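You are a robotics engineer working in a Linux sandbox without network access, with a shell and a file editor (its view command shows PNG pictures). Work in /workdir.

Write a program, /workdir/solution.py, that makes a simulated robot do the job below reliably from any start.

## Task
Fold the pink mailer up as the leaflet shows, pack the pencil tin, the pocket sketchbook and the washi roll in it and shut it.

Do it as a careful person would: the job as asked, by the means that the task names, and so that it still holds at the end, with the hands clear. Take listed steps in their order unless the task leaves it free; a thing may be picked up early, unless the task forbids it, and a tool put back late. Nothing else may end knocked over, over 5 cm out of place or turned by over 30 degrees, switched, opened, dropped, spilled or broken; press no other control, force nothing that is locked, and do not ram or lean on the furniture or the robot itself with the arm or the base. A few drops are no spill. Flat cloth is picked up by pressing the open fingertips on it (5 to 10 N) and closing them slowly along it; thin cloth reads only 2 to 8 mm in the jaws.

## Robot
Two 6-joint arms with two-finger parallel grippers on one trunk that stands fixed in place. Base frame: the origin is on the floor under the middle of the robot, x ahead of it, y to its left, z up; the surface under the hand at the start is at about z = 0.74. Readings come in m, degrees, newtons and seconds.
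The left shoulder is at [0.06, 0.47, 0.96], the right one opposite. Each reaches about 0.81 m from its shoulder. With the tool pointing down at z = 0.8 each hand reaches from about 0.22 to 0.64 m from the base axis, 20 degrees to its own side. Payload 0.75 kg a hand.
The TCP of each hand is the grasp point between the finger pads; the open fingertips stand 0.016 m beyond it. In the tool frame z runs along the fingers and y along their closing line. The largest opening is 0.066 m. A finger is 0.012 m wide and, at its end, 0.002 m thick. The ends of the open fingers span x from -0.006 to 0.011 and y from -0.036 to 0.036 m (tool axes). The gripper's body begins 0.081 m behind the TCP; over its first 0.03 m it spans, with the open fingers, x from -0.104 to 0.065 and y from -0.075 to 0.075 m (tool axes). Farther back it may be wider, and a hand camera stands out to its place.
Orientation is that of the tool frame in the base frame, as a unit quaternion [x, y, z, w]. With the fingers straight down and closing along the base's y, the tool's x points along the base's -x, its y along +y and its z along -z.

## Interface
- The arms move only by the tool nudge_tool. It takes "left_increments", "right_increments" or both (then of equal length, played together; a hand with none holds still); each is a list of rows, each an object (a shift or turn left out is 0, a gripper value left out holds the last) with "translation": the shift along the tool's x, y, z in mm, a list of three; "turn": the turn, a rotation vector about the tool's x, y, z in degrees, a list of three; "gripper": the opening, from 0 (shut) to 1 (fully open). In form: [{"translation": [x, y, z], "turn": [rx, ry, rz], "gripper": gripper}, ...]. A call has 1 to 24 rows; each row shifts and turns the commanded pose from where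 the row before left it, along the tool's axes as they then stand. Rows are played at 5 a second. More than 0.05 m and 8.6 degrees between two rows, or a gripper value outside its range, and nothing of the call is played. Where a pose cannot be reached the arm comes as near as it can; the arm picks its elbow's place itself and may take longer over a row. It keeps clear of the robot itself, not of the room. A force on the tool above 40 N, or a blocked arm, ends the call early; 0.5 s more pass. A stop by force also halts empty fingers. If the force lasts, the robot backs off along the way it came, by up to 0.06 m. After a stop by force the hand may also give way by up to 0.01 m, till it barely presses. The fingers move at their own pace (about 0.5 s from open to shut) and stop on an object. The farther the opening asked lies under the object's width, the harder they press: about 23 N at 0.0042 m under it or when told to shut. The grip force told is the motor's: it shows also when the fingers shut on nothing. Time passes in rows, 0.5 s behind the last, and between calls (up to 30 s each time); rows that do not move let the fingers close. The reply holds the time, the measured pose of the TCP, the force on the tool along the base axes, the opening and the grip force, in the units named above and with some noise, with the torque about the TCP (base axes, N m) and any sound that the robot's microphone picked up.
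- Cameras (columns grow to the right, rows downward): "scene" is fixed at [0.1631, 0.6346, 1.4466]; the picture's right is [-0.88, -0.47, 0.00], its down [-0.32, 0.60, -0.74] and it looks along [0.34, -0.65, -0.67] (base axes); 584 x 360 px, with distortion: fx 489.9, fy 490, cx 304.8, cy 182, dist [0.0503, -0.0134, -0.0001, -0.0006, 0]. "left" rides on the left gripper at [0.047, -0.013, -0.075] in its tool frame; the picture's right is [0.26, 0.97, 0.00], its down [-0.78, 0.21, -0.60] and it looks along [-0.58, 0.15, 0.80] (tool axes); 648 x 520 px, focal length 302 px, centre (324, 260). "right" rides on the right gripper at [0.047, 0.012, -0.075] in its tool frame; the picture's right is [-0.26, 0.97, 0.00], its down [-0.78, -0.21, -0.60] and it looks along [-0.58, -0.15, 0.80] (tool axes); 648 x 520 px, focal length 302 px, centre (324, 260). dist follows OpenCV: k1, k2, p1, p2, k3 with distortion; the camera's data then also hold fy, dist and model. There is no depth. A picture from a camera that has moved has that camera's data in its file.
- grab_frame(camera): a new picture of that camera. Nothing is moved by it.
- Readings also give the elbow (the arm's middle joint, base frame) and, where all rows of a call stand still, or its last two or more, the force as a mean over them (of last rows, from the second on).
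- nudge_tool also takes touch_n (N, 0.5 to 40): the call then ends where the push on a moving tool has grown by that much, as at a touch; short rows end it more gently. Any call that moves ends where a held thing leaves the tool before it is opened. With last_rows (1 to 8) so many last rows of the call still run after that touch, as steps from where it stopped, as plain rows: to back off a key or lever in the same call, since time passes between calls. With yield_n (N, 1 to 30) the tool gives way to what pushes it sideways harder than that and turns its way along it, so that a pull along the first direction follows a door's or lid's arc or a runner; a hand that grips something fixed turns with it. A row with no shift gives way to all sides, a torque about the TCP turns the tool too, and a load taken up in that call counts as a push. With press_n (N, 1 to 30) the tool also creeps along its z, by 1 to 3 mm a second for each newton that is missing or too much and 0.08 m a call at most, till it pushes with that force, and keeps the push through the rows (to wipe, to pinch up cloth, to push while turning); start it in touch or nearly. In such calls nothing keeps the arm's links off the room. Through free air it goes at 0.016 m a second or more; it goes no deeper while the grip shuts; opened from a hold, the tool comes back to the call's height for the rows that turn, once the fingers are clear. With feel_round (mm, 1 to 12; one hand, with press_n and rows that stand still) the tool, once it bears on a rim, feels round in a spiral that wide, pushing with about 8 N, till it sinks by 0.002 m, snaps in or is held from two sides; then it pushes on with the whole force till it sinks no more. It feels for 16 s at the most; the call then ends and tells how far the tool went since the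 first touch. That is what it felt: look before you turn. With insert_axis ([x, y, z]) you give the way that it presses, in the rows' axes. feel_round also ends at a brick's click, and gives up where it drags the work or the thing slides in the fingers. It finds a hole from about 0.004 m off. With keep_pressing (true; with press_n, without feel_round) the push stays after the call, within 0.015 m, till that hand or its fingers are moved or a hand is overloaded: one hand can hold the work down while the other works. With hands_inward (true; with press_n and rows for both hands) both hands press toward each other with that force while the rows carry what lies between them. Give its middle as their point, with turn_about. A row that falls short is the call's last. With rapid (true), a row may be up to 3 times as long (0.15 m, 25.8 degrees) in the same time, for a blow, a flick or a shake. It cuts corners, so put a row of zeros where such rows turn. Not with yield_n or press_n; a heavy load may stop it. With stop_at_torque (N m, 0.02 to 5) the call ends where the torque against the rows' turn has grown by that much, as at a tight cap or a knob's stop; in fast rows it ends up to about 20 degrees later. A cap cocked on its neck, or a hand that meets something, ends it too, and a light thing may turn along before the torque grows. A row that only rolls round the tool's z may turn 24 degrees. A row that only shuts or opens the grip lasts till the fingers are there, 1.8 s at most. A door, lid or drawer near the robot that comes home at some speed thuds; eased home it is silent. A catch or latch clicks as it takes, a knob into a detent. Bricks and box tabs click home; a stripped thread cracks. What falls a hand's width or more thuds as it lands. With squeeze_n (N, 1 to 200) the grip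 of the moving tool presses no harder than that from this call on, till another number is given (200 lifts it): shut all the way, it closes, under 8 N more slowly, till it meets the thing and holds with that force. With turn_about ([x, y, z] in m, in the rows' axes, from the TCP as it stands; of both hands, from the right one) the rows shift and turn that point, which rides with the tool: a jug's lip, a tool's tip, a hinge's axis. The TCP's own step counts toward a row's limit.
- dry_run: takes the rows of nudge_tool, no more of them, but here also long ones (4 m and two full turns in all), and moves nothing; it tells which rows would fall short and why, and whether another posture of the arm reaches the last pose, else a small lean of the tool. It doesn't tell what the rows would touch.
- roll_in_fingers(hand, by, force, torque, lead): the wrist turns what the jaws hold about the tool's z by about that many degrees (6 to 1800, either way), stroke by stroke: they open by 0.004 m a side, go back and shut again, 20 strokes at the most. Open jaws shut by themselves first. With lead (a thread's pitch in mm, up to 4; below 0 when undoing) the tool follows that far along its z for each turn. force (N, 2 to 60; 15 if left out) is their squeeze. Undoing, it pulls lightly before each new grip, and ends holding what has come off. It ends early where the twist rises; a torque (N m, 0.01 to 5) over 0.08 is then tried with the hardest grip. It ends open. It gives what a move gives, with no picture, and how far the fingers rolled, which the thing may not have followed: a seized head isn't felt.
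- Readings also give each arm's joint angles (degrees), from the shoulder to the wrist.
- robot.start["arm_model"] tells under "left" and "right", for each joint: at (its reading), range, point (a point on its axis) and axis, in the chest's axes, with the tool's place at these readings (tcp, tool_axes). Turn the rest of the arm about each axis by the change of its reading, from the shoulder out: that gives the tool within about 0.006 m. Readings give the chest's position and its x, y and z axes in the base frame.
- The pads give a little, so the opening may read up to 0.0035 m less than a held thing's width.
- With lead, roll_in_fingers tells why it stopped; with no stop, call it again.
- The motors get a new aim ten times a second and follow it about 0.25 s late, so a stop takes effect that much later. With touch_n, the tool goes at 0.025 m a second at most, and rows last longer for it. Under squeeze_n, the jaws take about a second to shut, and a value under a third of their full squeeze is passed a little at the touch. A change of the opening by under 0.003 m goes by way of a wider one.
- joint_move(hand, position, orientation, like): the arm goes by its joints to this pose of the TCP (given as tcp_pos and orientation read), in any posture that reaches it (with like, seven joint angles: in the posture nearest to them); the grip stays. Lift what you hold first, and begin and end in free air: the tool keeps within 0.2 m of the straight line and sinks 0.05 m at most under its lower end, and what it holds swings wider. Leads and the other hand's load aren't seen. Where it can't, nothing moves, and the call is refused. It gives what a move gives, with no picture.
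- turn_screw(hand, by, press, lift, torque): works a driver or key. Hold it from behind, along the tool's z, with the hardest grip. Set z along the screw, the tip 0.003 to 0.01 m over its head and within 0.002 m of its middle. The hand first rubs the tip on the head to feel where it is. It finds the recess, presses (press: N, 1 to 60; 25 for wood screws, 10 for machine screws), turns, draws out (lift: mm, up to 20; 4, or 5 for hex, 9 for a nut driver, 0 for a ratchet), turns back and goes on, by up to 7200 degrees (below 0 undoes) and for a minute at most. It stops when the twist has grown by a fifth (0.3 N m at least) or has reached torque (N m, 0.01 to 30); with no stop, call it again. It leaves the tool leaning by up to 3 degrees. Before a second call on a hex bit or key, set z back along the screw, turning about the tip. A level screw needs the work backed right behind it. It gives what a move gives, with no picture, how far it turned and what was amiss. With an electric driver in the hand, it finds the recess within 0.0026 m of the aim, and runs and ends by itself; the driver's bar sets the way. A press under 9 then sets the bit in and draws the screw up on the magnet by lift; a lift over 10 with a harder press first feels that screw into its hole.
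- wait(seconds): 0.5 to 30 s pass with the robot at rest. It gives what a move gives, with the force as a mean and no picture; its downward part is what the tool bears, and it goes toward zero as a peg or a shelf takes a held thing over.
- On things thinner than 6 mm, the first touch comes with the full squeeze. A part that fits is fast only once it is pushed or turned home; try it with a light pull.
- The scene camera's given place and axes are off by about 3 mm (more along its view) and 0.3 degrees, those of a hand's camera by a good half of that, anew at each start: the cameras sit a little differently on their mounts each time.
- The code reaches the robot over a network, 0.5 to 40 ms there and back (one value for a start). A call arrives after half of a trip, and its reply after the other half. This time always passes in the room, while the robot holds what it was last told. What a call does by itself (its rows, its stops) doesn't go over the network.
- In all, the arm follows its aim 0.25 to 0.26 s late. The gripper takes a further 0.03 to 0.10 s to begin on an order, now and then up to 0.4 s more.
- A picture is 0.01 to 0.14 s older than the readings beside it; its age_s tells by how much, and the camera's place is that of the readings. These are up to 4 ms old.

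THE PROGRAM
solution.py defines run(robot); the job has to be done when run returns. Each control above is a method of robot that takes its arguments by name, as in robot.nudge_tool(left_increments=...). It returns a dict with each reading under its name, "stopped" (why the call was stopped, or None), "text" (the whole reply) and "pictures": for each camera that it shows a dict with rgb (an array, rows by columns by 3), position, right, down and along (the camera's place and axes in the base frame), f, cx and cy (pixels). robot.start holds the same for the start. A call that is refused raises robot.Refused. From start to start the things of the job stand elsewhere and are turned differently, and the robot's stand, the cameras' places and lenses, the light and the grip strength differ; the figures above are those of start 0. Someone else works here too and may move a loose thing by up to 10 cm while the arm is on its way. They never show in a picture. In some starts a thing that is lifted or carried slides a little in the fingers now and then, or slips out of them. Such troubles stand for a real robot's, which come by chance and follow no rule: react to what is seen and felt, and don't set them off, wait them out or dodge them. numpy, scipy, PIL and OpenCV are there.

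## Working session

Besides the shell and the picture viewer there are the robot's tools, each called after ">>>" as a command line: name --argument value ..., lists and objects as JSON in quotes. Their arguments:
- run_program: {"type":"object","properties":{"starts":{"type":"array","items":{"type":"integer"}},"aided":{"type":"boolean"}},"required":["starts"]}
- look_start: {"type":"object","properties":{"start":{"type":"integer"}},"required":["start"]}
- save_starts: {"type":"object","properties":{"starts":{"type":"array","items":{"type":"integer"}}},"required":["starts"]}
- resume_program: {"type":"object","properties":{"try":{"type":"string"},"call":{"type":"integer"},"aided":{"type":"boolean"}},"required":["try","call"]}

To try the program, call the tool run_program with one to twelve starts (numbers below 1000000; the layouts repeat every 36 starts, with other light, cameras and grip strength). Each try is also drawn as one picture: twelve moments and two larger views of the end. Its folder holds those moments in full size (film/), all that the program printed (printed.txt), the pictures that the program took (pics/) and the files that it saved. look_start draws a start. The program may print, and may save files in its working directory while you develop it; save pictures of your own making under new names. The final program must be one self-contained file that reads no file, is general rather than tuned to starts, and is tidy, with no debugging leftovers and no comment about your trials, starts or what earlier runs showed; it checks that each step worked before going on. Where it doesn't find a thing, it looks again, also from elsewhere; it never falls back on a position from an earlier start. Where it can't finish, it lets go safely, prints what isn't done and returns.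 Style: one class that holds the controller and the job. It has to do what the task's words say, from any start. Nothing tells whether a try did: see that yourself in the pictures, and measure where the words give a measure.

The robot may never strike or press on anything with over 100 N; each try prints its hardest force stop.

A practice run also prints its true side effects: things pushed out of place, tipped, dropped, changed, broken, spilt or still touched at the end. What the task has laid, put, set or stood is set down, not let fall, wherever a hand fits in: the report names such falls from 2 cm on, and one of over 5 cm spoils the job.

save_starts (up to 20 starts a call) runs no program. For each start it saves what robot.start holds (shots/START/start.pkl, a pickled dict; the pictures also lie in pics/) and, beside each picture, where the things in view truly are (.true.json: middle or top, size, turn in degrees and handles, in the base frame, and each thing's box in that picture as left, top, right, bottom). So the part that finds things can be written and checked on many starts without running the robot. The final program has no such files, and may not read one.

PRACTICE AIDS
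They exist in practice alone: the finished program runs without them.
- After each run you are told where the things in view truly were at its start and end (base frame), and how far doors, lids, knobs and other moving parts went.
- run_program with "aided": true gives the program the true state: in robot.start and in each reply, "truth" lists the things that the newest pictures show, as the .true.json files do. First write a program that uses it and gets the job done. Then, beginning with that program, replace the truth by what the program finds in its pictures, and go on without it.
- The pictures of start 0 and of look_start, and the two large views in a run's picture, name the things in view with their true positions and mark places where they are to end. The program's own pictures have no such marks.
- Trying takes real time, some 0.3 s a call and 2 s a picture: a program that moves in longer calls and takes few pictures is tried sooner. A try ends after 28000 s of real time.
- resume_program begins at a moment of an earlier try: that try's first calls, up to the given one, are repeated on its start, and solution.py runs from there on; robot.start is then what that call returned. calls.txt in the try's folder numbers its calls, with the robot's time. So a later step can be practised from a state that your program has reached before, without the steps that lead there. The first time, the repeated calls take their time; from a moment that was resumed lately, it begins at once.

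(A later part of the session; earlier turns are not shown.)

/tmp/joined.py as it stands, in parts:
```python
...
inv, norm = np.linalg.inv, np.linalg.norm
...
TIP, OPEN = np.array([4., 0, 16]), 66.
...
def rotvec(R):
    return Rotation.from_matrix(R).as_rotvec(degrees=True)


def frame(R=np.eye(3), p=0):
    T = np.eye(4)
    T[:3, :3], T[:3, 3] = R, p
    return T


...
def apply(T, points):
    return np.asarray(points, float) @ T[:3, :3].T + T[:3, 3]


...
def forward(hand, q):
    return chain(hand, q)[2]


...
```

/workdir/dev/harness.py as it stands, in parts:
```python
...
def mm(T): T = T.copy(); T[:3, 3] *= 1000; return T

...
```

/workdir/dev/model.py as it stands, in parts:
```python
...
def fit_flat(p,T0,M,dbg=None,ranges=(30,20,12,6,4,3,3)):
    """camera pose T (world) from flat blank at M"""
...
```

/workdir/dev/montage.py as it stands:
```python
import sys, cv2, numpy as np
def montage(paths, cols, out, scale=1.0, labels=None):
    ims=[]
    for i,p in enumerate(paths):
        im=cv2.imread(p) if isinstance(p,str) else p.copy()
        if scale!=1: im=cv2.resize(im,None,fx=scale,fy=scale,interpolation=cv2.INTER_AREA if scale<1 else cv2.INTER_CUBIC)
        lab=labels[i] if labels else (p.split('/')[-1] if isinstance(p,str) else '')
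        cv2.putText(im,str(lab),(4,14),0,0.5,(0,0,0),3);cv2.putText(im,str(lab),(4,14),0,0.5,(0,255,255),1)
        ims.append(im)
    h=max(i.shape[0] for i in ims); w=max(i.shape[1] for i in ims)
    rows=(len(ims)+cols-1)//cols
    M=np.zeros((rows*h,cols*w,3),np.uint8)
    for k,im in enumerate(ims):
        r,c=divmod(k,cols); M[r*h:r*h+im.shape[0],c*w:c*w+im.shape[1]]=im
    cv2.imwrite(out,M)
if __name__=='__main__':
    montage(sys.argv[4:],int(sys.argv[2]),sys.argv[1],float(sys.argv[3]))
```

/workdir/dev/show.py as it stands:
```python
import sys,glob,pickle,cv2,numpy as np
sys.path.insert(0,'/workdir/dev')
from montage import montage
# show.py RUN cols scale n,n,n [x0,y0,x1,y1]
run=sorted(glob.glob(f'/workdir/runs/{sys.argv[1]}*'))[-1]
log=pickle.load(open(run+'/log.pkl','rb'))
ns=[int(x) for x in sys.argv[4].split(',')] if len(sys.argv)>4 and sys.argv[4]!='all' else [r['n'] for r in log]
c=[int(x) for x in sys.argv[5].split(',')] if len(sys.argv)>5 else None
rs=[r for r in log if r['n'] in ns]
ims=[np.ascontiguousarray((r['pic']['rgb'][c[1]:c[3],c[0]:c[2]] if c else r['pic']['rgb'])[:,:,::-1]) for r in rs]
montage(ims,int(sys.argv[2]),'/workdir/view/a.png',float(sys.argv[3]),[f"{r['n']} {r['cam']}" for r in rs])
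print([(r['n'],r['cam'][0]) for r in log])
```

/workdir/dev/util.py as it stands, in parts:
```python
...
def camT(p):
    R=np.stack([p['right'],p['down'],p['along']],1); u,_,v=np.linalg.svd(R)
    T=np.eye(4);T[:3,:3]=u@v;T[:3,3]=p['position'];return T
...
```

```bash
cd /workdir; ./o | grep -v travel; echo ------; cat runs/033_start29/out.txt | grep -v travel; python dev/show.py 034 3 0.7 all; cat dev/lib.py; cat dev/model.py
```

```text
43 plan right 10.0
49 tool [-64.3 -0. -76.6]
51 landed [-0.4 -0.6 2.9]
53 scooped [-14.5 -14.7 -1.8] | 0 2 1.8 t0
57 pressed [-8.3 -5.9 0.6] [-2.4 0.5 -1.2] | 0 2 1.8 t0
61 LOOK [369.2 -59.5] -98.7 0
61 MARK 32s
61 Traceback (most recent call last):
 File "/workdir/dev/harness.py", line 77, in run
 try: f(d)
 File "solution.py", line 8, in run
 assert s.placed('right lid wing',(103,196.5),{})[0][2]>7
AssertionError

61 MARK end 32s
------
53 TILT 55 5 9 [-1.7  0.5  1.2] [ 0.6  1.6 -1. ] [0.1, -0.0, -0.0]
55     4 [0.6 1.4 1. ] [-0.0, 4.2, 4.5]
57     10 [-1.7  0.5  2.8] [-0.0, 11.2, 11.5]
64 TILT 55 8 15 [-3.9 -1.4  0.6] [1.  2.1 0.3] [0.0, 0.5, 0.5]
66     4 [0.6 1.9 1.4] [-0.0, 4.1, 4.8]
68     10 [-1.9  1.3  4.4] [-0.0, 11.7, 12.4]
75 TILT 45 5 9 [-2.7 -1.6  1.1] [ 0.2  1.7 -1. ] [0.8, -0.7, -0.6]
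77     4 [0.1 0.9 0.8] [-0.0, 4.4, 4.5]
79     10 [-1.4 -0.2  3. ] [2.3, 9.1, 9.0]
81     16 [-4.  -1.3  4.3] [4.3, 14.1, 13.9]
83     22 [-5.2 -1.6  3.8] [9.4, 15.3, 14.8]
90 TILT 35 5 9 [-3.5 -1.8  1. ] [-3.2 -2.7 -1.1] [1.7, 1.9, 0.5]
92     4 [-5.7 -1.2  3.1] [-0.0, 9.0, 7.8]
94     10 [-7.4 -1.4  5.7] [6.1, 10.5, 8.8]
96     16 [-8.2 -2.7  5.6] [12.4, 10.3, 8.5]
98     22 [-7.9 -4.5  5.3] [17.9, 10.4, 8.4]
105 TILT 25 5 9 [-2.  -3.1  1. ] [-1.2 -2.2 -1.6] [1.5, 0.5, -0.5]
107     4 [-3.6 -1.3  2.8] [4.7, 4.1, 2.7]
109     10 [-5.8 -1.6  3.7] [6.7, 9.0, 7.4]
111     16 [-7.2 -2.3  4.3] [13.2, 9.0, 7.5]
114     22 [-5.8 -4.1  1. ] [16.7, 10.0, 8.0]
125 TILT 15 5 9 [-0.5 -0.3  1.2] [ 1.9  1.2 -1.9] [2.2, 0.8, -0.0]
127     4 [-1.1  0.2 -1.7] [5.4, 1.1, -0.2]
129     10 [-1.9  0.4 -0.5] [6.1, 7.1, 5.6]
131     16 [-3.2  0.1 -0.3] [11.2, 8.9, 7.2]
133     22 [-5.2 -2.   0.6] [17.8, 9.4, 7.5]
140 TILT 8 5 9 [-0.3 -0.8  0.8] [ 4.3  0.9 -1.9] [2.5, 0.9, -0.0]
142     4 [-0.7  0.9 -1.9] [5.6, 0.9, -0.1]
144     10 [-1.8  0.5 -1.3] [5.9, 7.4, 5.9]
146     16 [-3.2  0.3 -0.5] [10.2, 9.6, 8.0]
148     22 [-4.2 -0.6 -0.1] [16.4, 10.2, 8.2]
155 TILT 4.5 5 9 [-1.  -2.9  1. ] [ 6.5 -1.4 -2.7] [2.2, 1.0, 0.1]
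157     4 [-0.5 -0.5 -2.6] [5.3, 0.9, -0.2]
159     10 [-1.3 -0.8 -2.1] [6.4, 6.6, 5.1]
161     16 [-2.9 -1.  -0.9] [9.9, 9.8, 8.1]
163     22 [-3.7 -1.5 -0.6] [15.6, 10.6, 8.8]
170 TILT 8 7 9 [ 1.1 -0.4  0.7] [ 0.1  1.7 -1.2] [2.5, 0.9, 0.0]
172     4 [-0.5  1.  -2. ] [5.6, 0.9, -0.1]
174     10 [-2.   0.6 -1. ] [5.0, 8.3, 7.0]
176     16 [-4.7  0.4  0.9] [8.0, 12.6, 11.0]
178     22 [-5.6 -1.5  0.1] [14.8, 12.4, 10.7]
186 NOTE stopped in row 6 (right hand): the force on the tool passed its limit at 42 N (the readings are from after the stop); the commanded pose is now the measured one
186 STOP stopped in row 6 (right hand): the force on the tool passed its limit at 42 N (the readings are from after the stop); the commanded pose is now the measured one
186 Traceback (most recent call last):
  File "/workdir/dev/harness.py", line 74, in run
    try: f(d)
         ~^^^
  File "solution.py", line 19, in run
    s.move({hand:[W(8,1.5,-(D+1)*Z),W(4,1.5,-(D+1)*Z-N*normal/2),W(0,1.5,-(D+1)*Z-N*normal)]+[W(0,1.5,-P*Z-N*normal) for P in np.linspace(D,2,8)],'left':[held,held._replace(force=held.force+.6*N*normal)]},20)
    ~~~~~~^^^^^^^^^^^^^^^^^^^^^^^^^^^^^^^^^^^^^^^^^^^^^^^^^^^^^^^^^^^^^^^^^^^^^^^^^^^^^^^^^^^^^^^^^^^^^^^^^^^^^^^^^^^^^^^^^^^^^^^^^^^^^^^^^^^^^^^^^^^^^^^^^^^^^^^^^^^^^^^^^^^^^^^^^^^^^^^^^^^^^^^^^^^^^^^^^^^^^^
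  File "/tmp/joined.py", line 355, in move
    raise Halt(self.now['stopped'])
RuntimeError: stopped in row 6 (right hand): the force on the tool passed its limit at 42 N (the readings are from after the stop); the commanded pose is now the measured one

186 MARK end 219s
[(53, 'r'), (57, 'r'), (59, 's'), (60, 'l'), (61, 'r')]
import sys, time, pickle, os, json, numpy as np
sys.path.insert(0,'/workdir/dev')
from scipy.spatial.transform import Rotation as Rot
from kin import *
from util import camT, proj, pose2, tf
import model as MD
np.set_printoptions(precision=2,suppress=True,linewidth=200)
def rv(R): return Rot.from_matrix(R).as_rotvec()
def ex(v): return Rot.from_rotvec(v).as_matrix()
inv=np.linalg.inv
rad=np.radians
def unit(v): v=np.array(v,float); return v/np.linalg.norm(v)
DOWN=np.diag([-1.,1,-1])
HANDS=('left','right')
def grav(h,q):
    ax,pts,Rs,T=chain(h,q)
    ms=[(1,.79,pts[1]+Rs[1]@[.0207,0,.2265]),(2,.32,pts[2]+Rs[2]@[.106,0,0]),(3,.41,pts[2]+Rs[3]@[.251,.0068,0]),(4,.115,pts[3]+Rs[4]@[.047,0,.01]),(5,.7,pts[3]+Rs[5]@[.10,0,.01])]
    t=np.zeros(6)
    for k,m,p in ms: t[:k+1]+=(np.cross(p-pts[:k+1],[0,0,-9.81*m])*ax[:k+1]).sum(1)
    return t
def between(A,B,t): return mk(A[:3,:3]@ex(rv(A[:3,:3].T@B[:3,:3])*t),A[:3,3]+(B[:3,3]-A[:3,3])*t)
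class Bot:
    def __init__(s,robot,resume=None):
        s.r=robot; s.o=robot.start; s.log=[]; s.trace=[]; s.f=open('out.txt','w',buffering=1)
        s.cmd={h:s.read(h) for h in HANDS}
        s.n=0; s.dq={h:np.zeros(6) for h in HANDS}; s.mount={h:np.eye(4) for h in HANDS}; s.views=[]
        s.grip={h:1. for h in HANDS}
        if resume:
            s.__dict__.update(pickle.load(open(f'/workdir/runs/{resume[0]}/state{resume[1]}.pkl','rb')))
    def say(s,*a): print(s.n,*a,file=s.f)
    def mark(s,name=''):
        pickle.dump({k:v for k,v in s.__dict__.items() if k not in('r','o','log','trace','f')},open(f'state{s.n}.pkl','wb')); s.say('MARK',name)
    def read(s,h): return mk(Rot.from_quat(s.o[h+'_orientation']).as_matrix(),s.o[h+'_tcp_pos'])
    def q(s,h): return six(s.o[h+'_joint angles'])
    def pose(s,h):
        q=s.q(h); return fk(h,q+s.dq[h])@inv(fk(h,q))@s.read(h)
    def send(s,paths,grips={},**kw):
        n=max(len(p) for p in paths.values())
        for i in range(0,n,24):
            a={}
            for h,P in paths.items():
                rows=[]
                for k in range(i,min(n,i+24)):
                    T=P[min(k,len(P)-1)];D=inv(s.cmd[h])@T;s.cmd[h]=T
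                    r={'translation':(D[:3,3]*1000).tolist(),'turn':np.degrees(rv(D[:3,:3])).tolist()}
                    if grips.get(h) is not None: r['gripper']=s.grip[h]=float(grips[h])
                    rows.append(r)
                a[h+'_increments']=rows
            s.o=s.r.nudge_tool(**a,**kw); s.n+=1
            s.trace.append({'n':s.n,'o':{k:v for k,v in s.o.items() if k not in('pictures','truth')},'cmd':dict(s.cmd),'paths':{h:P[i:i+24] for h,P in paths.items()}})
            for l in s.o['text'].split('\n'):
                if ':' not in l[:22] and 'joints allow' not in l or 'sound' in l or 'heard' in l: s.say('NOTE',l[:200])
            if s.o['stopped']: s.say('STOP',s.o['stopped']); raise RuntimeError('stopped '+s.o['stopped'])
    def jpath(s,h,T):
        q0=ik(h,s.cmd[h]);q1=ik(h,T)
        n=1
        while True:
            P=[s.cmd[h]]+[fk(h,q0+(q1-q0)*(i+1)/n) for i in range(n)]
            if all(np.linalg.norm(a[:3,3]-b[:3,3])<.045 and np.linalg.norm(rv(a[:3,:3].T@b[:3,:3]))<rad(8.3) for a,b in zip(P,P[1:])): return P[1:]
            n+=1
    def pic(s,c):
        o=s.r.grab_frame(camera=c); s.n+=1
        s.truth={t['name'].replace('pink mailer ',''):t for t in o.get('truth',[])}
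        rec={'n':s.n,'cam':c,'pic':o['pictures'][c],'o':{k:v for k,v in s.o.items() if k not in('pictures','text','truth')},'truth':s.truth,'cmd':dict(s.cmd),'pose':{h:s.pose(h) for h in HANDS}}
        s.log.append(rec)
        return o['pictures'][c]
    def campose(s,h,p,q=None,dq=None,mount=None):
        q=s.q(h) if q is None else q
        return fk(h,q+(s.dq[h] if dq is None else dq))@inv(fk(h,q))@camT(p)@(s.mount[h] if mount is None else mount)
    def view(s,h):
        p=s.pic(h);T,i=MD.fit_flat(p,s.campose(h,p),s.M)
        if i['n']>50 and i['n']>.8*i['ok']:
            C=inv(i['H'])*.25+np.diag(np.r_[[.0002]*3,[.0005]*3]**2)
            s.views.append(dict(h=h,q=s.q(h),p={k:v for k,v in p.items() if k!='rgb'},T=T,M=s.M.copy(),W=np.linalg.cholesky(inv(C)).T))
        s.say('view',h,i['n'],i['ok'],i['rms'])
        s.solve()
    def solve(s):
        sig=np.r_[np.tile(np.r_[1.2,.3,.3,2,2,2,[1.2,1.2,2],[.17]*3],2),2,2,1.]
        def un(x): return {h:(x[k*12:k*12+6],mk(ex(rad(x[k*12+9:k*12+12])),x[k*12+6:k*12+9]/1000)) for k,h in enumerate(HANDS)},s.M0@pose2(x[24]/1000,x[25]/1000,x[26],0)
        def f(x):
            A,M=un(x);out=[x/sig]
            for v in s.views:
                T=v['M']@inv(M)@s.campose(v['h'],v['p'],v['q'],*A[v['h']])
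                out.append(v['W']@np.r_[v['T'][:3,3]-T[:3,3],rv(v['T'][:3,:3]@T[:3,:3].T)])
            return np.concatenate(out)
        x=np.zeros(27)
        for k in range(3):
            r=f(x);J=np.array([(f(x+1e-4*e)-r)/1e-4 for e in np.eye(27)]).T;x=x-np.linalg.lstsq(J,r,rcond=None)[0]
        A,s.M=un(x);s.x=x;s.chi=(f(x)**2).sum()
        for h in HANDS: s.dq[h],s.mount[h]=A[h]
    def calibrate(s):
        tr={t['name']:t for t in s.r.start['truth']}
        m=tr['pink mailer']; s.M0=s.M=pose2(*m['centre'][:2],m['yaw'])
        for h in HANDS[::-1]:
            other='left' if h=='right' else 'right'
            sg=1 if other=='left' else -1
            s.send({other:s.jpath(other,mk(DOWN,[0.33,0.36*sg,1.0]))})
            Tc=inv(mk(Rot.from_quat(s.r.start[h+'_orientation']).as_matrix(),s.r.start[h+'_tcp_pos']))@camT(s.r.start['pictures'][h])
            for yaw,pit,rol,dist,tg in((0,25,0,.3,(0,.05)),(70,20,20,.24,(0,0)),(20,0,-25,.2,(0,.1)),(-60,35,0,.22,(0,.1)),(-30,20,35,.17,(0,0))):
                R=rz(rad(yaw*sg))@ry(rad(pit))@rx(rad(rol*sg))@DOWN
                d=unit((R@Tc[:3,:3])@[0,-0.25,1])
                T=mk(R,tf(s.M,[*tg,0])-d*dist-R@Tc[:3,3]);q=ik(h,T)
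                if q is None or (q<LIM[:,0]+5).any() or (q>LIM[:,1]-5).any() or q[4]<15: s.say('skip',q);continue
                P=s.jpath(h,T);s.send({h:P+P[-1:]});s.view(h)
        s.say('calib',s.x[:12],s.x[12:24],s.x[24:],s.chi)
    def save(s): pickle.dump(s.log,open('log.pkl','wb'));pickle.dump(s.trace,open('trace.pkl','wb'))

import warnings; warnings.simplefilter('ignore')
BAND=np.array([.22,.82,.47,.2,.28,.25]); KP=np.array([1.15,4.6,4.0,.9,1.1,.2])
TIP=np.array([.004,0,.016])
def jac(h,q,p=None):
    ax,pts,Rs,T=chain(h,q); return np.r_[np.cross(ax,(T[:3,3] if p is None else p)-pts).T,ax.T]
def aim(z,y):
    z=unit(z);y=unit(np.array(y,float)-z*np.dot(y,z));return np.stack([np.cross(y,z),y,z],1)
def tilt(az,t):
    """pointing direction: t degrees off straight down, heading az"""
    return np.array([np.sin(rad(t))*np.cos(rad(az)),np.sin(rad(t))*np.sin(rad(az)),-np.cos(rad(t))])
class Bot2(Bot):
    def __init__(s,robot,resume=None):
        s.dirn={h:np.zeros(6) for h in HANDS}; s.bias={h:np.array([0,.17,-.07,0,0,0]) for h in HANDS}; s.goal={}; s.force={h:np.zeros(3) for h in HANDS}
        super().__init__(robot,resume)
        for h in HANDS: s.goal.setdefault(h,s.pose(h))
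    def at(s,p,R,finger=0,gap=.066):
        R=s.M[:3,:3]@R
        return mk(R,tf(s.M,np.array(p,float)/1000)-R@(TIP+[0,finger*gap/2,0]))
    def tip(s,h,finger=0,T=None):
        T=s.pose(h) if T is None else T
        return tf(inv(s.M)@T,TIP+[0,finger*s.o[h+'_finger_gap']/2,0])*1000
    def dense(s,h,keys,speed):
        """keys: [(T,F)] -> rows"""
        out=[];A=s.goal[h];FA=s.force[h];qa=ik(h,A)
        for B,FB in keys:
            qb=ik(h,B)
            if qb is None or (qb<LIM[:,0]+2).any() or (qb>LIM[:,1]-2).any(): raise RuntimeError(f'unreachable {h} {qb} {B[:3,3]}')
            n=int(max(1,np.ceil(max(np.linalg.norm(B[:3,3]-A[:3,3])/(speed*.2),np.linalg.norm(rv(A[:3,:3].T@B[:3,:3]))/rad(6),np.abs(qb-qa).max()/9)-1e-6)))
            out+=[(between(A,B,(i+1)/n),FA+(FB-FA)*(i+1)/n) for i in range(n)];A,FA,qa=B,FB,qb
        return out
    def command(s,h,T,F):
        q=ik(h,T)
        if q is None: raise RuntimeError(f'unreachable {h} {T[:3,3]}')
        s.dirn[h]=np.clip(s.dirn[h]+(q-ik(h,s.goal[h]))/.12,-1,1)
        s.goal[h]=T;s.force[h]=F
        return fk(h,q-s.dq[h]-s.bias[h]+BAND*s.dirn[h]+jac(h,q,tf(T,TIP))[:3].T@F/KP)
    def move(s,speed=.12,grips={},hold=0,**keys):
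        paths={}
        for h,K in keys.items():
            K=K if isinstance(K,list) else [K]
            K=[(k[0],s.M[:3,:3]@np.array(k[1],float)) if isinstance(k,tuple) else (k,np.zeros(3)) for k in K]
            P=[];last=s.cmd[h]
            for T,F in s.dense(h,K,speed):
                C=s.command(h,T,F)
                n=int(np.ceil(max(np.linalg.norm(C[:3,3]-last[:3,3])/.048,np.linalg.norm(rv(last[:3,:3].T@C[:3,:3]))/rad(8.4),1e-6)))
                P+=[between(last,C,(i+1)/n) for i in range(n)];last=C
            paths[h]=P+P[-1:]*hold
        s.send(paths,grips)
    def travel(s,h,T,grip=None,hold=1):
        q0=ik(h,s.goal[h]);q1=ik(h,T)
        if q1 is None: raise RuntimeError(f'unreachable {h} {T[:3,3]}')
        n=1
        while True:
            P=[fk(h,q0+(q1-q0)*i/n) for i in range(n+1)]
            if np.abs(q1-q0).max()/n<8.9 and all(np.linalg.norm(a[:3,3]-b[:3,3])<.034 and np.linalg.norm(rv(a[:3,:3].T@b[:3,:3]))<rad(5.9) for a,b in zip(P,P[1:])): break
            n+=1
        s.move(.175,{h:grip},hold,**{h:P[1:]})
    def err(s,h): return ik(h,s.pose(h))-ik(h,s.goal[h])
    def settle(s,h,tol=.8,n=4):
        for k in range(n):
            d=s.tip(h)-s.tip(h,T=s.goal[h])
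            if np.linalg.norm(d)<tol: break
            e=s.err(h);big=np.abs(e)>np.array([.06,.06,.08,.15,.15,.3])
            same=s.dirn[h]*-np.sign(e)>.9
            s.bias[h]=np.clip(s.bias[h]+np.where(big&same,e*.9,0),-1,1)
            s.dirn[h]=np.where(big,-np.sign(e),s.dirn[h])
            s.send({h:[s.command(h,s.goal[h],s.force[h])]})
        s.say('settle',h,k,s.tip(h)-s.tip(h,T=s.goal[h]),'bias',s.bias[h])
    def show(s,h,name=''):
        s.say(name,h,'tip',s.tip(h),'err',s.tip(h)-s.tip(h,T=s.goal[h]),'F',s.M[:3,:3].T@np.array(s.o[h+'_force']),'gap',s.o[h+'_finger_gap'])
    def angles(s,c='scene',name=''):
        s.pic(c)
        m=s.truth.get('pink mailer')
        ab=lambda k:''.join(w[0] for w in k.split()).upper()
        s.say(name,'ANG',{ab(k):round(t['now']) for k,t in s.truth.items() if 'now' in t and abs(t['now'])>.6},'box',m and (tf(inv(s.M),m['centre'])*1000,round(m['yaw']-np.degrees(np.arctan2(s.M[1,0],s.M[0,0])),1),m['tilt']))
    def calibrate(s):
        tr={t['name']:t for t in s.r.start['truth']}
        m=tr['pink mailer']; s.M0=s.M=pose2(*m['centre'][:2],m['yaw'])
        for h in HANDS[::-1]:
            other='left' if h=='right' else 'right'
            sg=1 if other=='left' else -1
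            s.travel(other,mk(DOWN,[0.33,0.36*sg,1.0]))
            Tc=inv(mk(Rot.from_quat(s.r.start[h+'_orientation']).as_matrix(),s.r.start[h+'_tcp_pos']))@camT(s.r.start['pictures'][h])
            az=np.degrees(np.arctan2(*(s.M[:2,3]-SH[h][:2])[::-1]))
            for yaw,daz,tl,dist in((0,0,20,.28),(80,40,30,.22),(0,-60,35,.2),(-80,0,15,.26)):
                R=aim(tilt(az+daz*sg,tl),rz(rad(az+yaw*sg))@[0,1,0])
                d=unit((R@Tc[:3,:3])@[0,-0.3,1])
                T=mk(R,tf(s.M,[0,.04,0])-d*dist-R@Tc[:3,3]);q=ik(h,T)
                if q is None or (q<LIM[:,0]+5).any() or (q>LIM[:,1]-5).any() or q[4]<15 or q[2]<35 or T[0,3]>.5 or T[0,3]<.2: s.say('skip',q);continue
                s.travel(h,T,hold=2);s.view(h);s.goal[h]=fk(h,ik(h,s.cmd[h])+s.dq[h]+s.bias[h]-BAND*s.dirn[h])
        s.say('calib',s.x[:12],s.x[12:24],s.x[24:],s.chi)
    def locate(s,h):
        p=s.pic(h);C=s.campose(h,p);T,i=MD.fit_flat(p,C,s.M)
        ok=i['inl'];P=np.c_[i['P'],i['z']][ok]/1000
        # planar pose from back-projected fitted points
        uv=MD.pr(p,T,tf(s.M,P));d=np.c_[(uv-[p['cx'],p['cy']])/p['f'],np.ones(len(uv))]@C[:3,:3].T
        W=C[:3,3]+d*((.743-C[2,3])/d[:,2])[:,None];w=(1/np.linalg.norm(W-C[:3,3],axis=1)**4)[:,None];w/=w.sum()
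        a=P[:,:2]-(w*P[:,:2]).sum(0);c=W[:,:2]-(w*W[:,:2]).sum(0)
        yaw=np.arctan2((w[:,0]*(a[:,0]*c[:,1]-a[:,1]*c[:,0])).sum(),(w*a*c).sum());t=(w*W[:,:2]).sum(0)-rz(yaw)[:2,:2]@(w*P[:,:2]).sum(0)
        M=pose2(*t,np.degrees(yaw));D=inv(s.M)@M;s.say('locate',i['n'],i['ok'],D[:2,3]*1000,np.degrees(np.arctan2(D[1,0],D[0,0])).round(2));s.M=M
    def best(s,h,p,z,y):
        """of the two rolls, the one easier on the wrist; returns R and sign"""
        o=[]
        for f in(1,-1):
            R=aim(z,np.array(y)*f);q=ik(h,s.at(p,R))
            o.append((999 if q is None else abs(q[5]),f,R))
        o.sort(key=lambda a:a[0]);return o[0][2],o[0][1]
from box import *
class Bot3(Bot2):
    def wait(s,t): s.o=s.r.wait(seconds=t);s.n+=1
    def up(s,h,d=.06,grip=None):
        T=s.goal[h].copy();T[2,3]=s.pose(h)[2,3]+d;s.move(.1,{h:grip},**{h:T})
    def hold(s,h,p,az,tl,y,F=15):
        R,f=s.best(h,[*p,40],tilt(az,tl),y)
        s.travel(h,s.at([*p,110],R),0)
        s.move(**{h:s.at([*p,12],R)});s.settle(h)
        s.move(.03,**{h:[s.at([*p,4.5],R),(s.at([*p,4],R),[0,0,-F])]},hold=1);s.show(h,'hold')
    def truthM(s,c='scene'):
        s.pic(c);m=s.truth['pink mailer'];s.M=pose2(*m['centre'][:2],m['yaw'])
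    def ang(s,c,n):
        s.pic(c)
        for k,t in s.truth.items():
            if ''.join(w[0] for w in k.split()).upper()==n and 'now' in t: return t['now']

def guarded(f):
    def run(robot):
        import traceback
        box=[]
        try: f(robot,box)
        except Exception: box[0].say(traceback.format_exc()[-700:]);box[0].mark('crash')
        finally: box[0].save()
    return run
import coll as CO
class Bot4(Bot3):
    def __init__(s,robot,resume=None):
        s.band={h:BAND.copy() for h in HANDS}
        super().__init__(robot,resume)
    def command(s,h,T,F):
        q=ik(h,T)
        if q is None: raise RuntimeError(f'unreachable {h} {T[:3,3]}')
        s.dirn[h]=np.clip(s.dirn[h]+(q-ik(h,s.goal[h]))/.12,-1,1)
        s.goal[h]=T;s.force[h]=F
        return fk(h,q-s.dq[h]-s.bias[h]+s.band[h]*s.dirn[h]+jac(h,q,tf(T,TIP))[:3].T@F/KP)
    def settle(s,h,tol=1.,n=4,w=(1,1,1)):
        """position only, by the first three joints"""
        for k in range(n+1):
            d=(s.tip(h,T=s.goal[h])-s.tip(h))*w
            if np.linalg.norm(d)<tol or k==n: break
            q=ik(h,s.goal[h]);J=jac(h,q,tf(s.goal[h],TIP))[:3,:3]
            e=np.degrees(np.linalg.solve(J,s.M[:3,:3]@d/1000))
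            for j in range(3):
                if np.linalg.norm(J[:,j])*rad(abs(e[j]))<.0005: continue
                back=1-s.dirn[h][j]*np.sign(e[j])
                s.dirn[h][j]=np.clip(s.dirn[h][j]+np.sign(e[j])*min(back,1.5),-1,1)
                if back<.6: s.bias[h][j]=np.clip(s.bias[h][j]-e[j]*.9,-1.5,1.5)
            s.send({h:[s.command(h,s.goal[h],s.force[h])]})
        s.say('settle',h,k,-d,'bias',s.bias[h][:3])
    def box(s,h,T=None): return CO.mm(inv(s.M)@(s.goal[h] if T is None else T))
    def near(s,A=None):
        g={h:round(s.o[h+'_finger_gap']*1000) for h in HANDS};T={h:s.box(h,s.pose(h)) for h in HANDS}
        s.say('near',round(CO.hands(T['left'],g['left'],T['right'],g['right'])),*([CO.against(T[h],g[h],A,3) for h in HANDS] if A is not None else []))
    def A(s): return {''.join(w[0] for w in k.split()).upper():t['now'] for k,t in s.truth.items() if 'now' in t}
    def hold(s,h,p,az,tl,y,F=12,high=110):
        R=aim(tilt(az,tl),y)
        s.travel(h,s.at([*p,high],R),0)
        s.move(**{h:s.at([*p,12],R)});s.settle(h,2,2,(1,1,0))
        s.move(.03,**{h:[s.at([*p,4.5],R),(s.at([*p,4.5],R),[0,0,-F])]});s.show(h,'hold')
    def flip(s,h,panel,e,tl=8,N=4,top=30,D=8,high=40,gap=3,steps=1):
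        """e: point of the free edge"""
        _,c,d,_=PAN[panel];d=np.array([*d,0.]);e=np.array([*e,0.]);az=np.degrees(np.arctan2(-d[1],-d[0]));Z=np.array([0,0,1.])
        R,f=s.best(h,e+Z*40,tilt(az,tl),d)
        s.travel(h,s.at(e+d*gap+Z*high,R,f),1)
        s.move(**{h:s.at(e+d*gap+Z*6,R,f)});s.settle(h,1.2,3,(1,1,0))
        s.move(.03,**{h:[s.at(e+d*gap,R,f),(s.at(e+d*gap,R,f),-D*Z)]});t0=s.tip(h,f);z0=min(t0[2],0)
        o=HANDS[h=='left'];Fo=s.M[:3,:3].T@s.force[o]*Z
        s.move(.02,**{h:[(s.at(e+Z*z0,R,f),-N*d/2-Z*3),(s.at(e+Z*z0,R,f),-N*d-Z)],o:[(s.goal[o],Fo),(s.goal[o],Fo+d*N*.6)]},hold=1);t1=s.tip(h,f)
        r=(e-[*c,0])@d;K=[]
        for a in np.linspace(0,top,11)[1:]:
            u=d*np.cos(rad(a))+Z*np.sin(rad(a));K.append((s.at(e-d*r+u*r+Z*t0[2],R,f),-N*u))
        s.say('flip',t0,t1)
        for k in range(steps):
            s.move(.03,**{h:K[k*10//steps:(k+1)*10//steps]});s.say(s.tip(h,f),'F',s.res(h),s.tip(o));s.angles(h)
        s.move(**{o:(s.goal[o],Fo)})
        return R,f
    def res(s,h):
        """tool force from the joint residuals"""
        q=ik(h,s.read(h));e=ik(h,s.cmd[h])-q+s.bias[h]-s.band[h]*s.dirn[h]
        return s.M[:3,:3].T@np.linalg.solve(jac(h,q,tf(fk(h,q),TIP))[:3,:3].T,(e*KP)[:3])
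import numpy as np, cv2
from scipy.spatial.transform import Rotation as Rot
from kin import mk
def ex(v): return Rot.from_rotvec(v).as_matrix()
def rv(R): return Rot.from_matrix(R).as_rotvec()
TH=3.0
def mirror(P): return [(-x,y) for x,y in P]
HALF=[(0,-104),(5,-105.4),(8.7,-109),(10,-114.3),(80,-114.3),(80,-112.4),(102.7,-110.7),(127.1,-96.3),(127.1,-58),(123,-54.5),
      None,(126,-53),(146.4,-53),(146.4,-48.5),(153,-48.7),(214,-45.9),(214,45.9),(153,48.7),(146.4,48.5),(146.4,53),(126,53),
      None,(123,54.5),(127.1,58),(127.1,96.3),(102.7,110.7),(84,112.2),None,(84,119.3),(97.3,126.6),(112.4,140.7),(125.8,159),(125.8,188.3),(72,207.7),(72,214.4),(67.3,214.4),(67.3,252),(64.4,261),(57.7,267.3),(49,270.5),(0,270.5)]
def samples(step=5):
    P=[];D=[]
    for a,b in zip(HALF[:-1],HALF[1:]):
        if a is None or b is None: continue
        a=np.array(a,float);b=np.array(b,float);L=np.linalg.norm(b-a)
        if L<8: continue
        n=int(max(1,(L-3)//step))
        for t in np.linspace(2.5/L,1-2.5/L,n) if n>1 else [.5]:
            p=a+(b-a)*t;d=(b-a)/L;nn=np.array([d[1],-d[0]])
            if p[0]>214 and abs(p[1])<11: continue
            P+= [p,p*[-1,1]];D+=[nn,nn*[-1,1]]
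    return np.array(P),np.array(D)
def pink(rgb):
    f=rgb.astype(np.float32)
    return (f[...,0]-f[...,1])/(f[...,0]+f[...,1]+30)
def pr(p,T,X):
    Y=(X-T[:3,3])@T[:3,:3]
    z=np.maximum(Y[...,2],1e-3)
    return np.stack([p['f']*Y[...,0]/z+p['cx'],p['f']*Y[...,1]/z+p['cy']],-1)
def samp(im,uv): return cv2.remap(im,(uv[...,0]-PO).astype(np.float32),(uv[...,1]-PO).astype(np.float32),cv2.INTER_LINEAR,borderMode=cv2.BORDER_CONSTANT,borderValue=np.nan)
PO=0.5
def fit_flat(p,T0,M,dbg=None,ranges=(30,20,12,6,4,3,3)):
    """camera pose T (world) from flat blank at M"""
    P,N=samples()
    f=p['rgb'].astype(np.float32); ch=f[...,0]-f[...,1]; lum=f.max(2)
    T=T0.copy()
    for R in ranges:
        camM=(T[:3,3]-M[:3,3])@M[:3,:3]*1000
        face=((camM[:2]-P)*N).sum(1)>0
        z=np.full(len(P),TH)
        X=np.c_[P,z]/1000@M[:3,:3].T+M[:3,3]
        Tg=np.c_[-N[:,1],N[:,0],0*z]@M[:3,:3].T
        uv=pr(p,T,X);t=pr(p,T,X+Tg*1e-3)-uv;t/=np.linalg.norm(t,axis=1)[:,None]+1e-9
        n=np.c_[t[:,1],-t[:,0]];o=pr(p,T,X+np.c_[N,0*z]@M[:3,:3].T*1e-3)-uv;n*=np.sign((n*o).sum(1))[:,None]
        s=np.arange(-R-3,R+3.01,.5)
        G=uv[:,None]+n[:,None]*s[None,:,None]
        c=np.mean([samp(ch,G+t[:,None]*k) for k in(-1.5,0,1.5)],0);l=samp(lum,G)
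        g=(c[:,:-6]-c[:,6:]); lo=np.minimum(l[:,:-6],np.nanmax([l[:,6:],samp(lum,G[:,6:]+n[:,None]*5)],0)); sc=s[3:-3]
        g=np.where(np.isfinite(g)&(lo>np.nanpercentile(lum,80)*0.3),g,0)
        k=(g*(1-.3*np.abs(sc)/R)).argmax(1);ii=np.arange(len(k))
        ref=np.percentile(g[ii,k],80);ok=(g[ii,k]>.5*ref)&(k>2)&(k<len(sc)-3)
        g1=np.nan_to_num(c[:,:-1]-c[:,1:]);s1=s[:-1]+.25
        w=np.clip(g1,0,None)**2*(np.abs(s1[None]-sc[k][:,None])<2)
        d=(w*s1).sum(1)/(w.sum(1)+1e-9)
        tgt=uv+n*d[:,None]
        for it in range(4):
            u=pr(p,T,X);r=((tgt-u)*n).sum(1)
            J=np.zeros((len(X),6))
            for j in range(6):
                e=np.zeros(6);e[j]=1e-5;T2=mk(ex(e[3:])@T[:3,:3],T[:3,3]+e[:3]);J[:,j]=((pr(p,T2,X)-u)*n).sum(1)/1e-5
            w=ok/(1+(r/max(R/6,.4))**2)**(1 if R>6 else 2)
            e0=np.r_[T0[:3,3]-T[:3,3],rv(T0[:3,:3]@T[:3,:3].T)];W=np.diag(1/np.r_[[.02]*3,[.06]*3]**2)*max(R/4,.5)**2
            H=J.T@(J*w[:,None])
            e=np.linalg.solve(H+W,J.T@(w*r)+W@e0)
            T=mk(ex(e[3:])@T[:3,:3],T[:3,3]+e[:3])
    inl=ok&(np.abs(r)<1)
    if dbg is not None:
        im=cv2.resize(p['rgb'][:,:,::-1],None,fx=2,fy=2)
        for a,b in zip(pr(p,T,X),inl):
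            if np.abs(a).max()<2000: cv2.circle(im,tuple((a*2).astype(int)),2,(0,255,0) if b else (0,0,255),-1)
        dbg.append(im)
    return T,dict(n=int(inl.sum()),ok=int(ok.sum()),rms=float(np.sqrt(np.mean(r[inl]**2))) if inl.any() else 9,H=H,r=r,inl=inl,okm=ok,P=P,N=N,tgt=tgt,z=z)
```

View /workdir/start0/pics/000_scene.png

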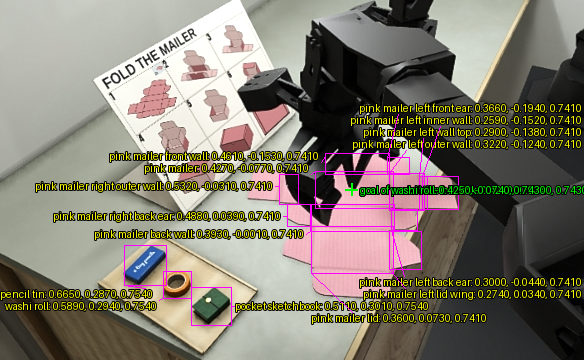

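View /workdir/view/a.png

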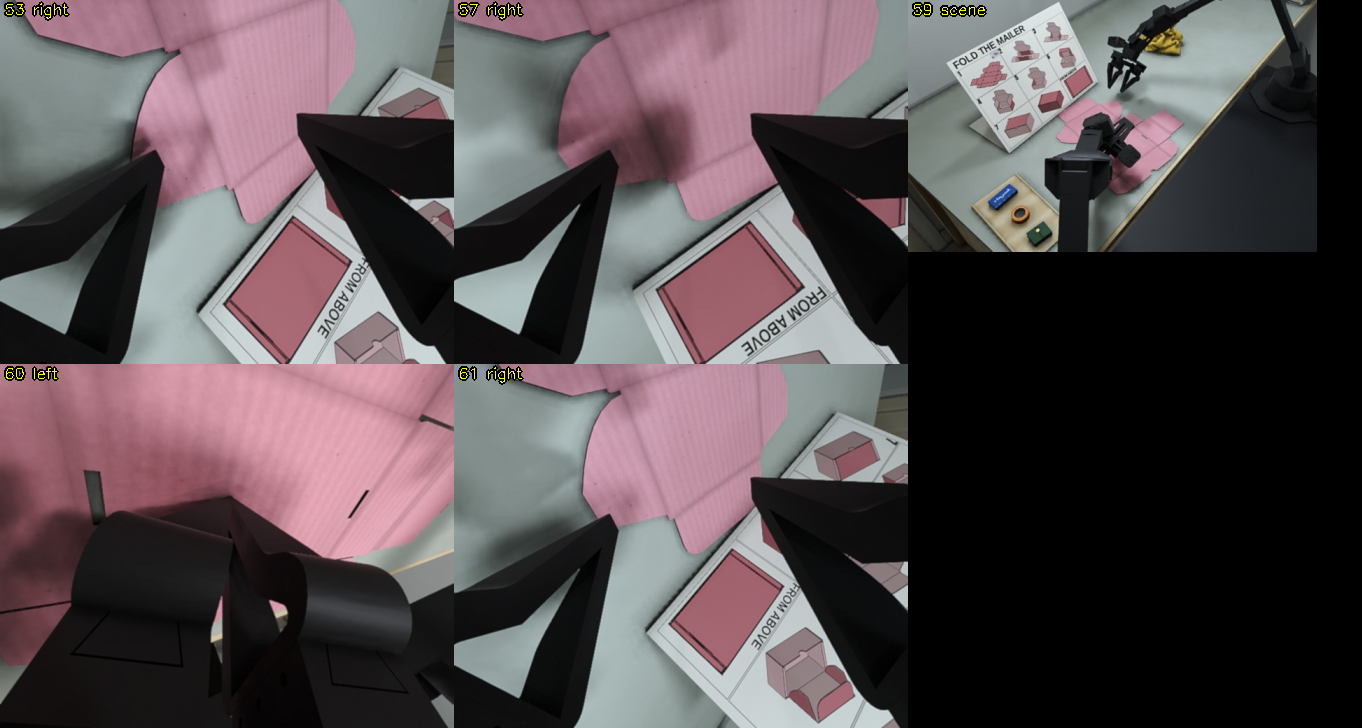

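```bash
cd /workdir; ls runs/034_start29 runs/034_start29/film; tail -30 runs/034_start29/calls.txt | cut -c1-250; cat shots/29/pics/000_scene.true.json | head -c 5000
```

```text
runs/034_start29:
calls.txt
film
film.png
log.pkl
out.txt
pics
printed.txt
solution.py
state61.pkl

runs/034_start29/film:
00_71s.png
01_78s.png
02_78s.png
03_84s.png
04_90s.png
05_90s.png
06_96s.png
07_96s.png
08_109s.png
09_111s.png
10_111s.png
11_111s.png
32 57.5 s nudge_tool
33 58.4 s nudge_tool
34 59.1 s nudge_tool
35 61.2 s nudge_tool
36 61.3 s grab_frame
37 62.8 s nudge_tool
38 64.2 s nudge_tool
39 68.3 s nudge_tool
40 71.5 s nudge_tool
41 71.5 s grab_frame
42 71.5 s grab_frame
43 71.5 s grab_frame
44 78.3 s nudge_tool
45 83.7 s nudge_tool
46 85.2 s nudge_tool
47 86.3 s nudge_tool
48 87.5 s nudge_tool
49 90.2 s nudge_tool
50 91.1 s nudge_tool
51 92.1 s nudge_tool
52 95.8 s nudge_tool
53 95.8 s grab_frame
54 96.8 s nudge_tool
55 98.1 s nudge_tool
56 108.6 s wait
57 108.6 s grab_frame
58 110.8 s nudge_tool
59 110.8 s grab_frame
60 110.8 s grab_frame
61 110.9 s grab_frame
{"time_s": 0.0, "things": [{"name": "pink mailer", "centre": [0.366, -0.065, 0.741], "size": [0.166, 0.103, 0.003], "yaw": -102.0, "tilt": 0, "foot_top_z": [0.74, 0.743], "box": [267, 183, 358, 251]}, {"name": "pencil tin", "centre": [0.52, 0.273, 0.754], "size": [0.072, 0.034, 0.016], "yaw": -90.0, "tilt": 0, "foot_top_z": [0.746, 0.762]}, {"name": "pink mailer inside", "top": [0.37, -0.066, 0.743], "size": [0.122, 0.076], "yaw": -102.0}, {"name": "pocket sketchbook", "centre": [0.367, 0.285, 0.754], "size": [0.038, 0.05, 0.017], "yaw": -11.0, "tilt": 0, "foot_top_z": [0.746, 0.763]}, {"name": "washi roll", "centre": [0.445, 0.279, 0.754], "size": [0.044, 0.044, 0.016], "yaw": -95.0, "tilt": 0, "foot_top_z": [0.746, 0.762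]}, {"name": "pink mailer front wall", "centre": [0.286, -0.048, 0.741], "moves": "turns", "axis": [0.21, 0.98, 0.0], "pivot": [0.316, -0.054, 0.741], "now": 0.0, "shut_open": [90.0, 0.0], "box": [299, 210, 378, 271]}, {"name": "pink mailer back wall", "centre": [0.448, -0.083, 0.741], "moves": "turns", "axis": [-0.21, -0.98, 0.0], "pivot": [0.417, -0.076, 0.741], "now": -0.0, "shut_open": [90.0, 0.0], "box": [250, 168, 325, 218]}, {"name": "pink mailer right outer wall", "centre": [0.342, -0.178, 0.741], "moves": "turns", "axis": [-0.98, 0.21, 0.0], "pivot": [0.349, -0.147, 0.741], "now": -0.0, "shut_open": [90.0, 0.0], "box": [326, 170, 379, 210]}, {"name": "pink mailer right front ear", "centre": [0.265, -0.148, 0.741], "handles": [[0.265, -0.166, 0.741]], "moves": "turns", "axis": [-0.98, 0.21, 0.0], "pivot": [0.268, -0.126, 0.741], "now": -0.0, "shut_open": [90.0, 0.0], "box": [358, 202, 388, 228]}, {"name": "order board", "centre": [0.445, 0.279, 0.745], "size": [0.14, 0.24, 0.01], "yaw": -95.0, "tilt": 0, "foot_top_z": [0.74, 0.75], "box": [148, 247, 236, 344]}, {"name": "pink mailer left front ear", "centre": [0.308, 0.052, 0.741], "handles": [[0.315, 0.068, 0.741]], "moves": "turns", "axis": [0.98, -0.21, 0.0], "pivot": [0.301, 0.03, 0.741], "now": -0.0, "shut_open": [90.0, 0.0], "box": [282, 251, 319, 278]}, {"name": "pink mailer left outer wall", "centre": [0.39, 0.047, 0.741], "moves": "turns", "axis": [0.98, -0.21, 0.0], "pivot": [0.384, 0.016, 0.741], "now": -0.0, "shut_open": [90.0, 0.0], "box": [241, 219, 297, 269]}, {"name": "pink mailer right back ear", "centre": [0.425, -0.182, 0.741], "handles": [[0.417, -0.198, 0.741]], "moves": "turns", "axis": [-0.98, 0.21, 0.0], "pivot": [0.432, -0.161, 0.741], "now": 0.0, "shut_open": [90.0, 0.0], "box": [308, 163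, 338, 183]}, {"name": "pink mailer right wall top", "centre": [0.335, -0.212, 0.741], "moves": "turns", "axis": [-0.98, 0.21, 0.0], "pivot": [0.336, -0.208, 0.741], "now": -0.0, "shut_open": [90.0, 0.0], "box": [348, 170, 379, 195]}, {"name": "pink mailer left back ear", "centre": [0.468, 0.018, 0.741], "handles": [[0.467, 0.035, 0.741]], "moves": "turns", "axis": [0.98, -0.21, 0.0], "pivot": [0.465, -0.005, 0.741], "now": 0.0, "shut_open": [90.0, 0.0], "box": [238, 202, 267, 228]}, {"name": "pink mailer left wall top", "centre": [0.398, 0.081, 0.741], "moves": "turns", "axis": [0.98, -0.21, 0.0], "pivot": [0.397, 0.078, 0.741], "now": -0.0, "shut_open": [90.0, 0.0], "box": [240, 236, 272, 268]}]}
```

```bash
cd /workdir; cat dev/util.py | head -30; cat > dev/diag.py <<'E'
import sys; sys.path.insert(0,'/workdir/dev')
from harness import *
import model as MD
from util import camT
def mt(T): T=T.copy(); T[:3,3]/=1000; return T
def truth_tool(st,now,h,pic):
    """believed and seen tool pose in the box frame"""
    q=np.delete(np.array(now[f'{h}_joint angles'],float),2)
    rd=frame(Rotation.from_quat(now[f'{h}_orientation']).as_matrix(), np.array(now[f'{h}_tcp_pos'])*1000)
    cor=forward(h,q+st['offsets'][h])@inv(forward(h,q))
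    C=cor@mm(camT(pic))@st['mount'][h]
    T,i=MD.fit_flat(pic,mt(C),mt(st['box']))
    bel=inv(st['box'])@cor@rd
    seen=inv(st['box'])@mm(T)@inv(C)@cor@rd
    return bel,seen,i
if __name__=='__main__':
    import glob
    log=pickle.load(open(sorted(glob.glob(f'/workdir/runs/{sys.argv[1]}*'))[-1]+'/log.pkl','rb'))
    for r in log:
        if r['cam']=='scene': continue
        b,s,i=truth_tool(r['state'],r['now'],r['cam'],r['pic'])
        g=r['now'][r['cam']+'_finger_gap']*1000
        print(r['n'],r['cam'],i['n'],i['ok'],[(apply(b,TIP+f*Y*g/2),apply(s,TIP+f*Y*g/2)) for f in(1,-1)],rotvec(s[:3,:3]@b[:3,:3].T))
E
python dev/diag.py 034 | sed 's/array//g'; python - <<'E'
import cv2,sys
sys.path.insert(0,'/workdir/dev')
from montage import montage
ims=[cv2.imread(f'/workdir/runs/034_start29/film/{n}') for n in('04_90s.png','05_90s.png','06_96s.png','07_96s.png')]
print([i.shape for i in ims])
montage(ims,2,'/workdir/view/a.png',1.0,['']*4)
E
```

```text
import json, numpy as np, cv2, glob
from scipy.spatial.transform import Rotation as Rot
np.set_printoptions(precision=4,suppress=True,linewidth=200)
def loadpic(path):
    d=json.load(open(path[:-4]+'.json'))
    for k in('position','right','down','along','dist'):
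        if k in d: d[k]=np.array(d[k],float)
    d['rgb']=cv2.imread(path)[:,:,::-1].copy()
    return d
def camT(p):
    R=np.stack([p['right'],p['down'],p['along']],1); u,_,v=np.linalg.svd(R)
    T=np.eye(4);T[:3,:3]=u@v;T[:3,3]=p['position'];return T
def proj(p,X,T=None):
    T=camT(p) if T is None else T
    Y=(np.asarray(X)-T[:3,3])@T[:3,:3]
    x=Y[...,0]/Y[...,2];y=Y[...,1]/Y[...,2]
    if 'dist' in p:
        k1,k2,p1,p2,k3=p['dist'];r=x*x+y*y;g=1+k1*r+k2*r*r+k3*r**3
        x,y=x*g+2*p1*x*y+p2*(r+2*x*x),y*g+p1*(r+2*y*y)+2*p2*x*y
    return np.stack([p['f']*x+p['cx'],p.get('fy',p['f'])*y+p['cy']],-1)
def truth0(i):
    T={}
    for c in ['scene','left','right']:
        for t in json.load(open(f'/workdir/shots/{i}/pics/000_{c}.true.json'))['things']: T[t['name']]=t
    return T
def pose2(x,y,yaw,z=0.74):
    T=np.eye(4);T[:3,:3]=Rot.from_euler('z',yaw,degrees=True).as_matrix();T[:3,3]=[x,y,z];return T
def tf(T,X): return np.asarray(X)@T[:3,:3].T+T[:3,3]
53 right 72 75 [(([ 56.9803, 158.8773,  65.559 ]), ([ 64.301 , 153.7744,  63.845 ])), (([106.9734, 159.7817,  22.3262]), ([114.3529, 152.8996,  20.6797]))] [-0.0516 -0.0772 -1.9931]
57 right 66 66 [(([ 30.1881, 167.8328,  60.8812]), ([ 37.5523, 164.194 ,  59.7062])), (([ 91.0316, 168.3887,  35.0555]), ([ 98.443 , 162.6392,  34.0329]))] [-0.1891 -0.1419 -1.9067]
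60 left 28 31 [(([-22.3726,   0.4607,   2.7715]), ([-26.3462,  -2.6577,   1.8071])), (([-22.3726,   0.4607,   2.7715]), ([-26.3462,  -2.6577,   1.8071]))] [ 0.5378 -0.3422 -0.9691]
61 right 77 78 [(([ 72.3252, 171.8695,  98.2994]), ([ 79.8118, 166.1384,  96.5353])), (([122.54  , 171.3545,  55.3178]), ([130.0826, 163.8991,  53.6745]))] [-0.069  -0.1358 -1.9072]
[(400, 640, 3), (400, 640, 3), (400, 640, 3), (400, 640, 3)]/workdir/dev/model.py:48: RuntimeWarning: All-NaN axis encountered
  g=(c[:,:-6]-c[:,6:]); lo=np.minimum(l[:,:-6],np.nanmax([l[:,6:],samp(lum,G[:,6:]+n[:,None]*5)],0)); sc=s[3:-3]
```

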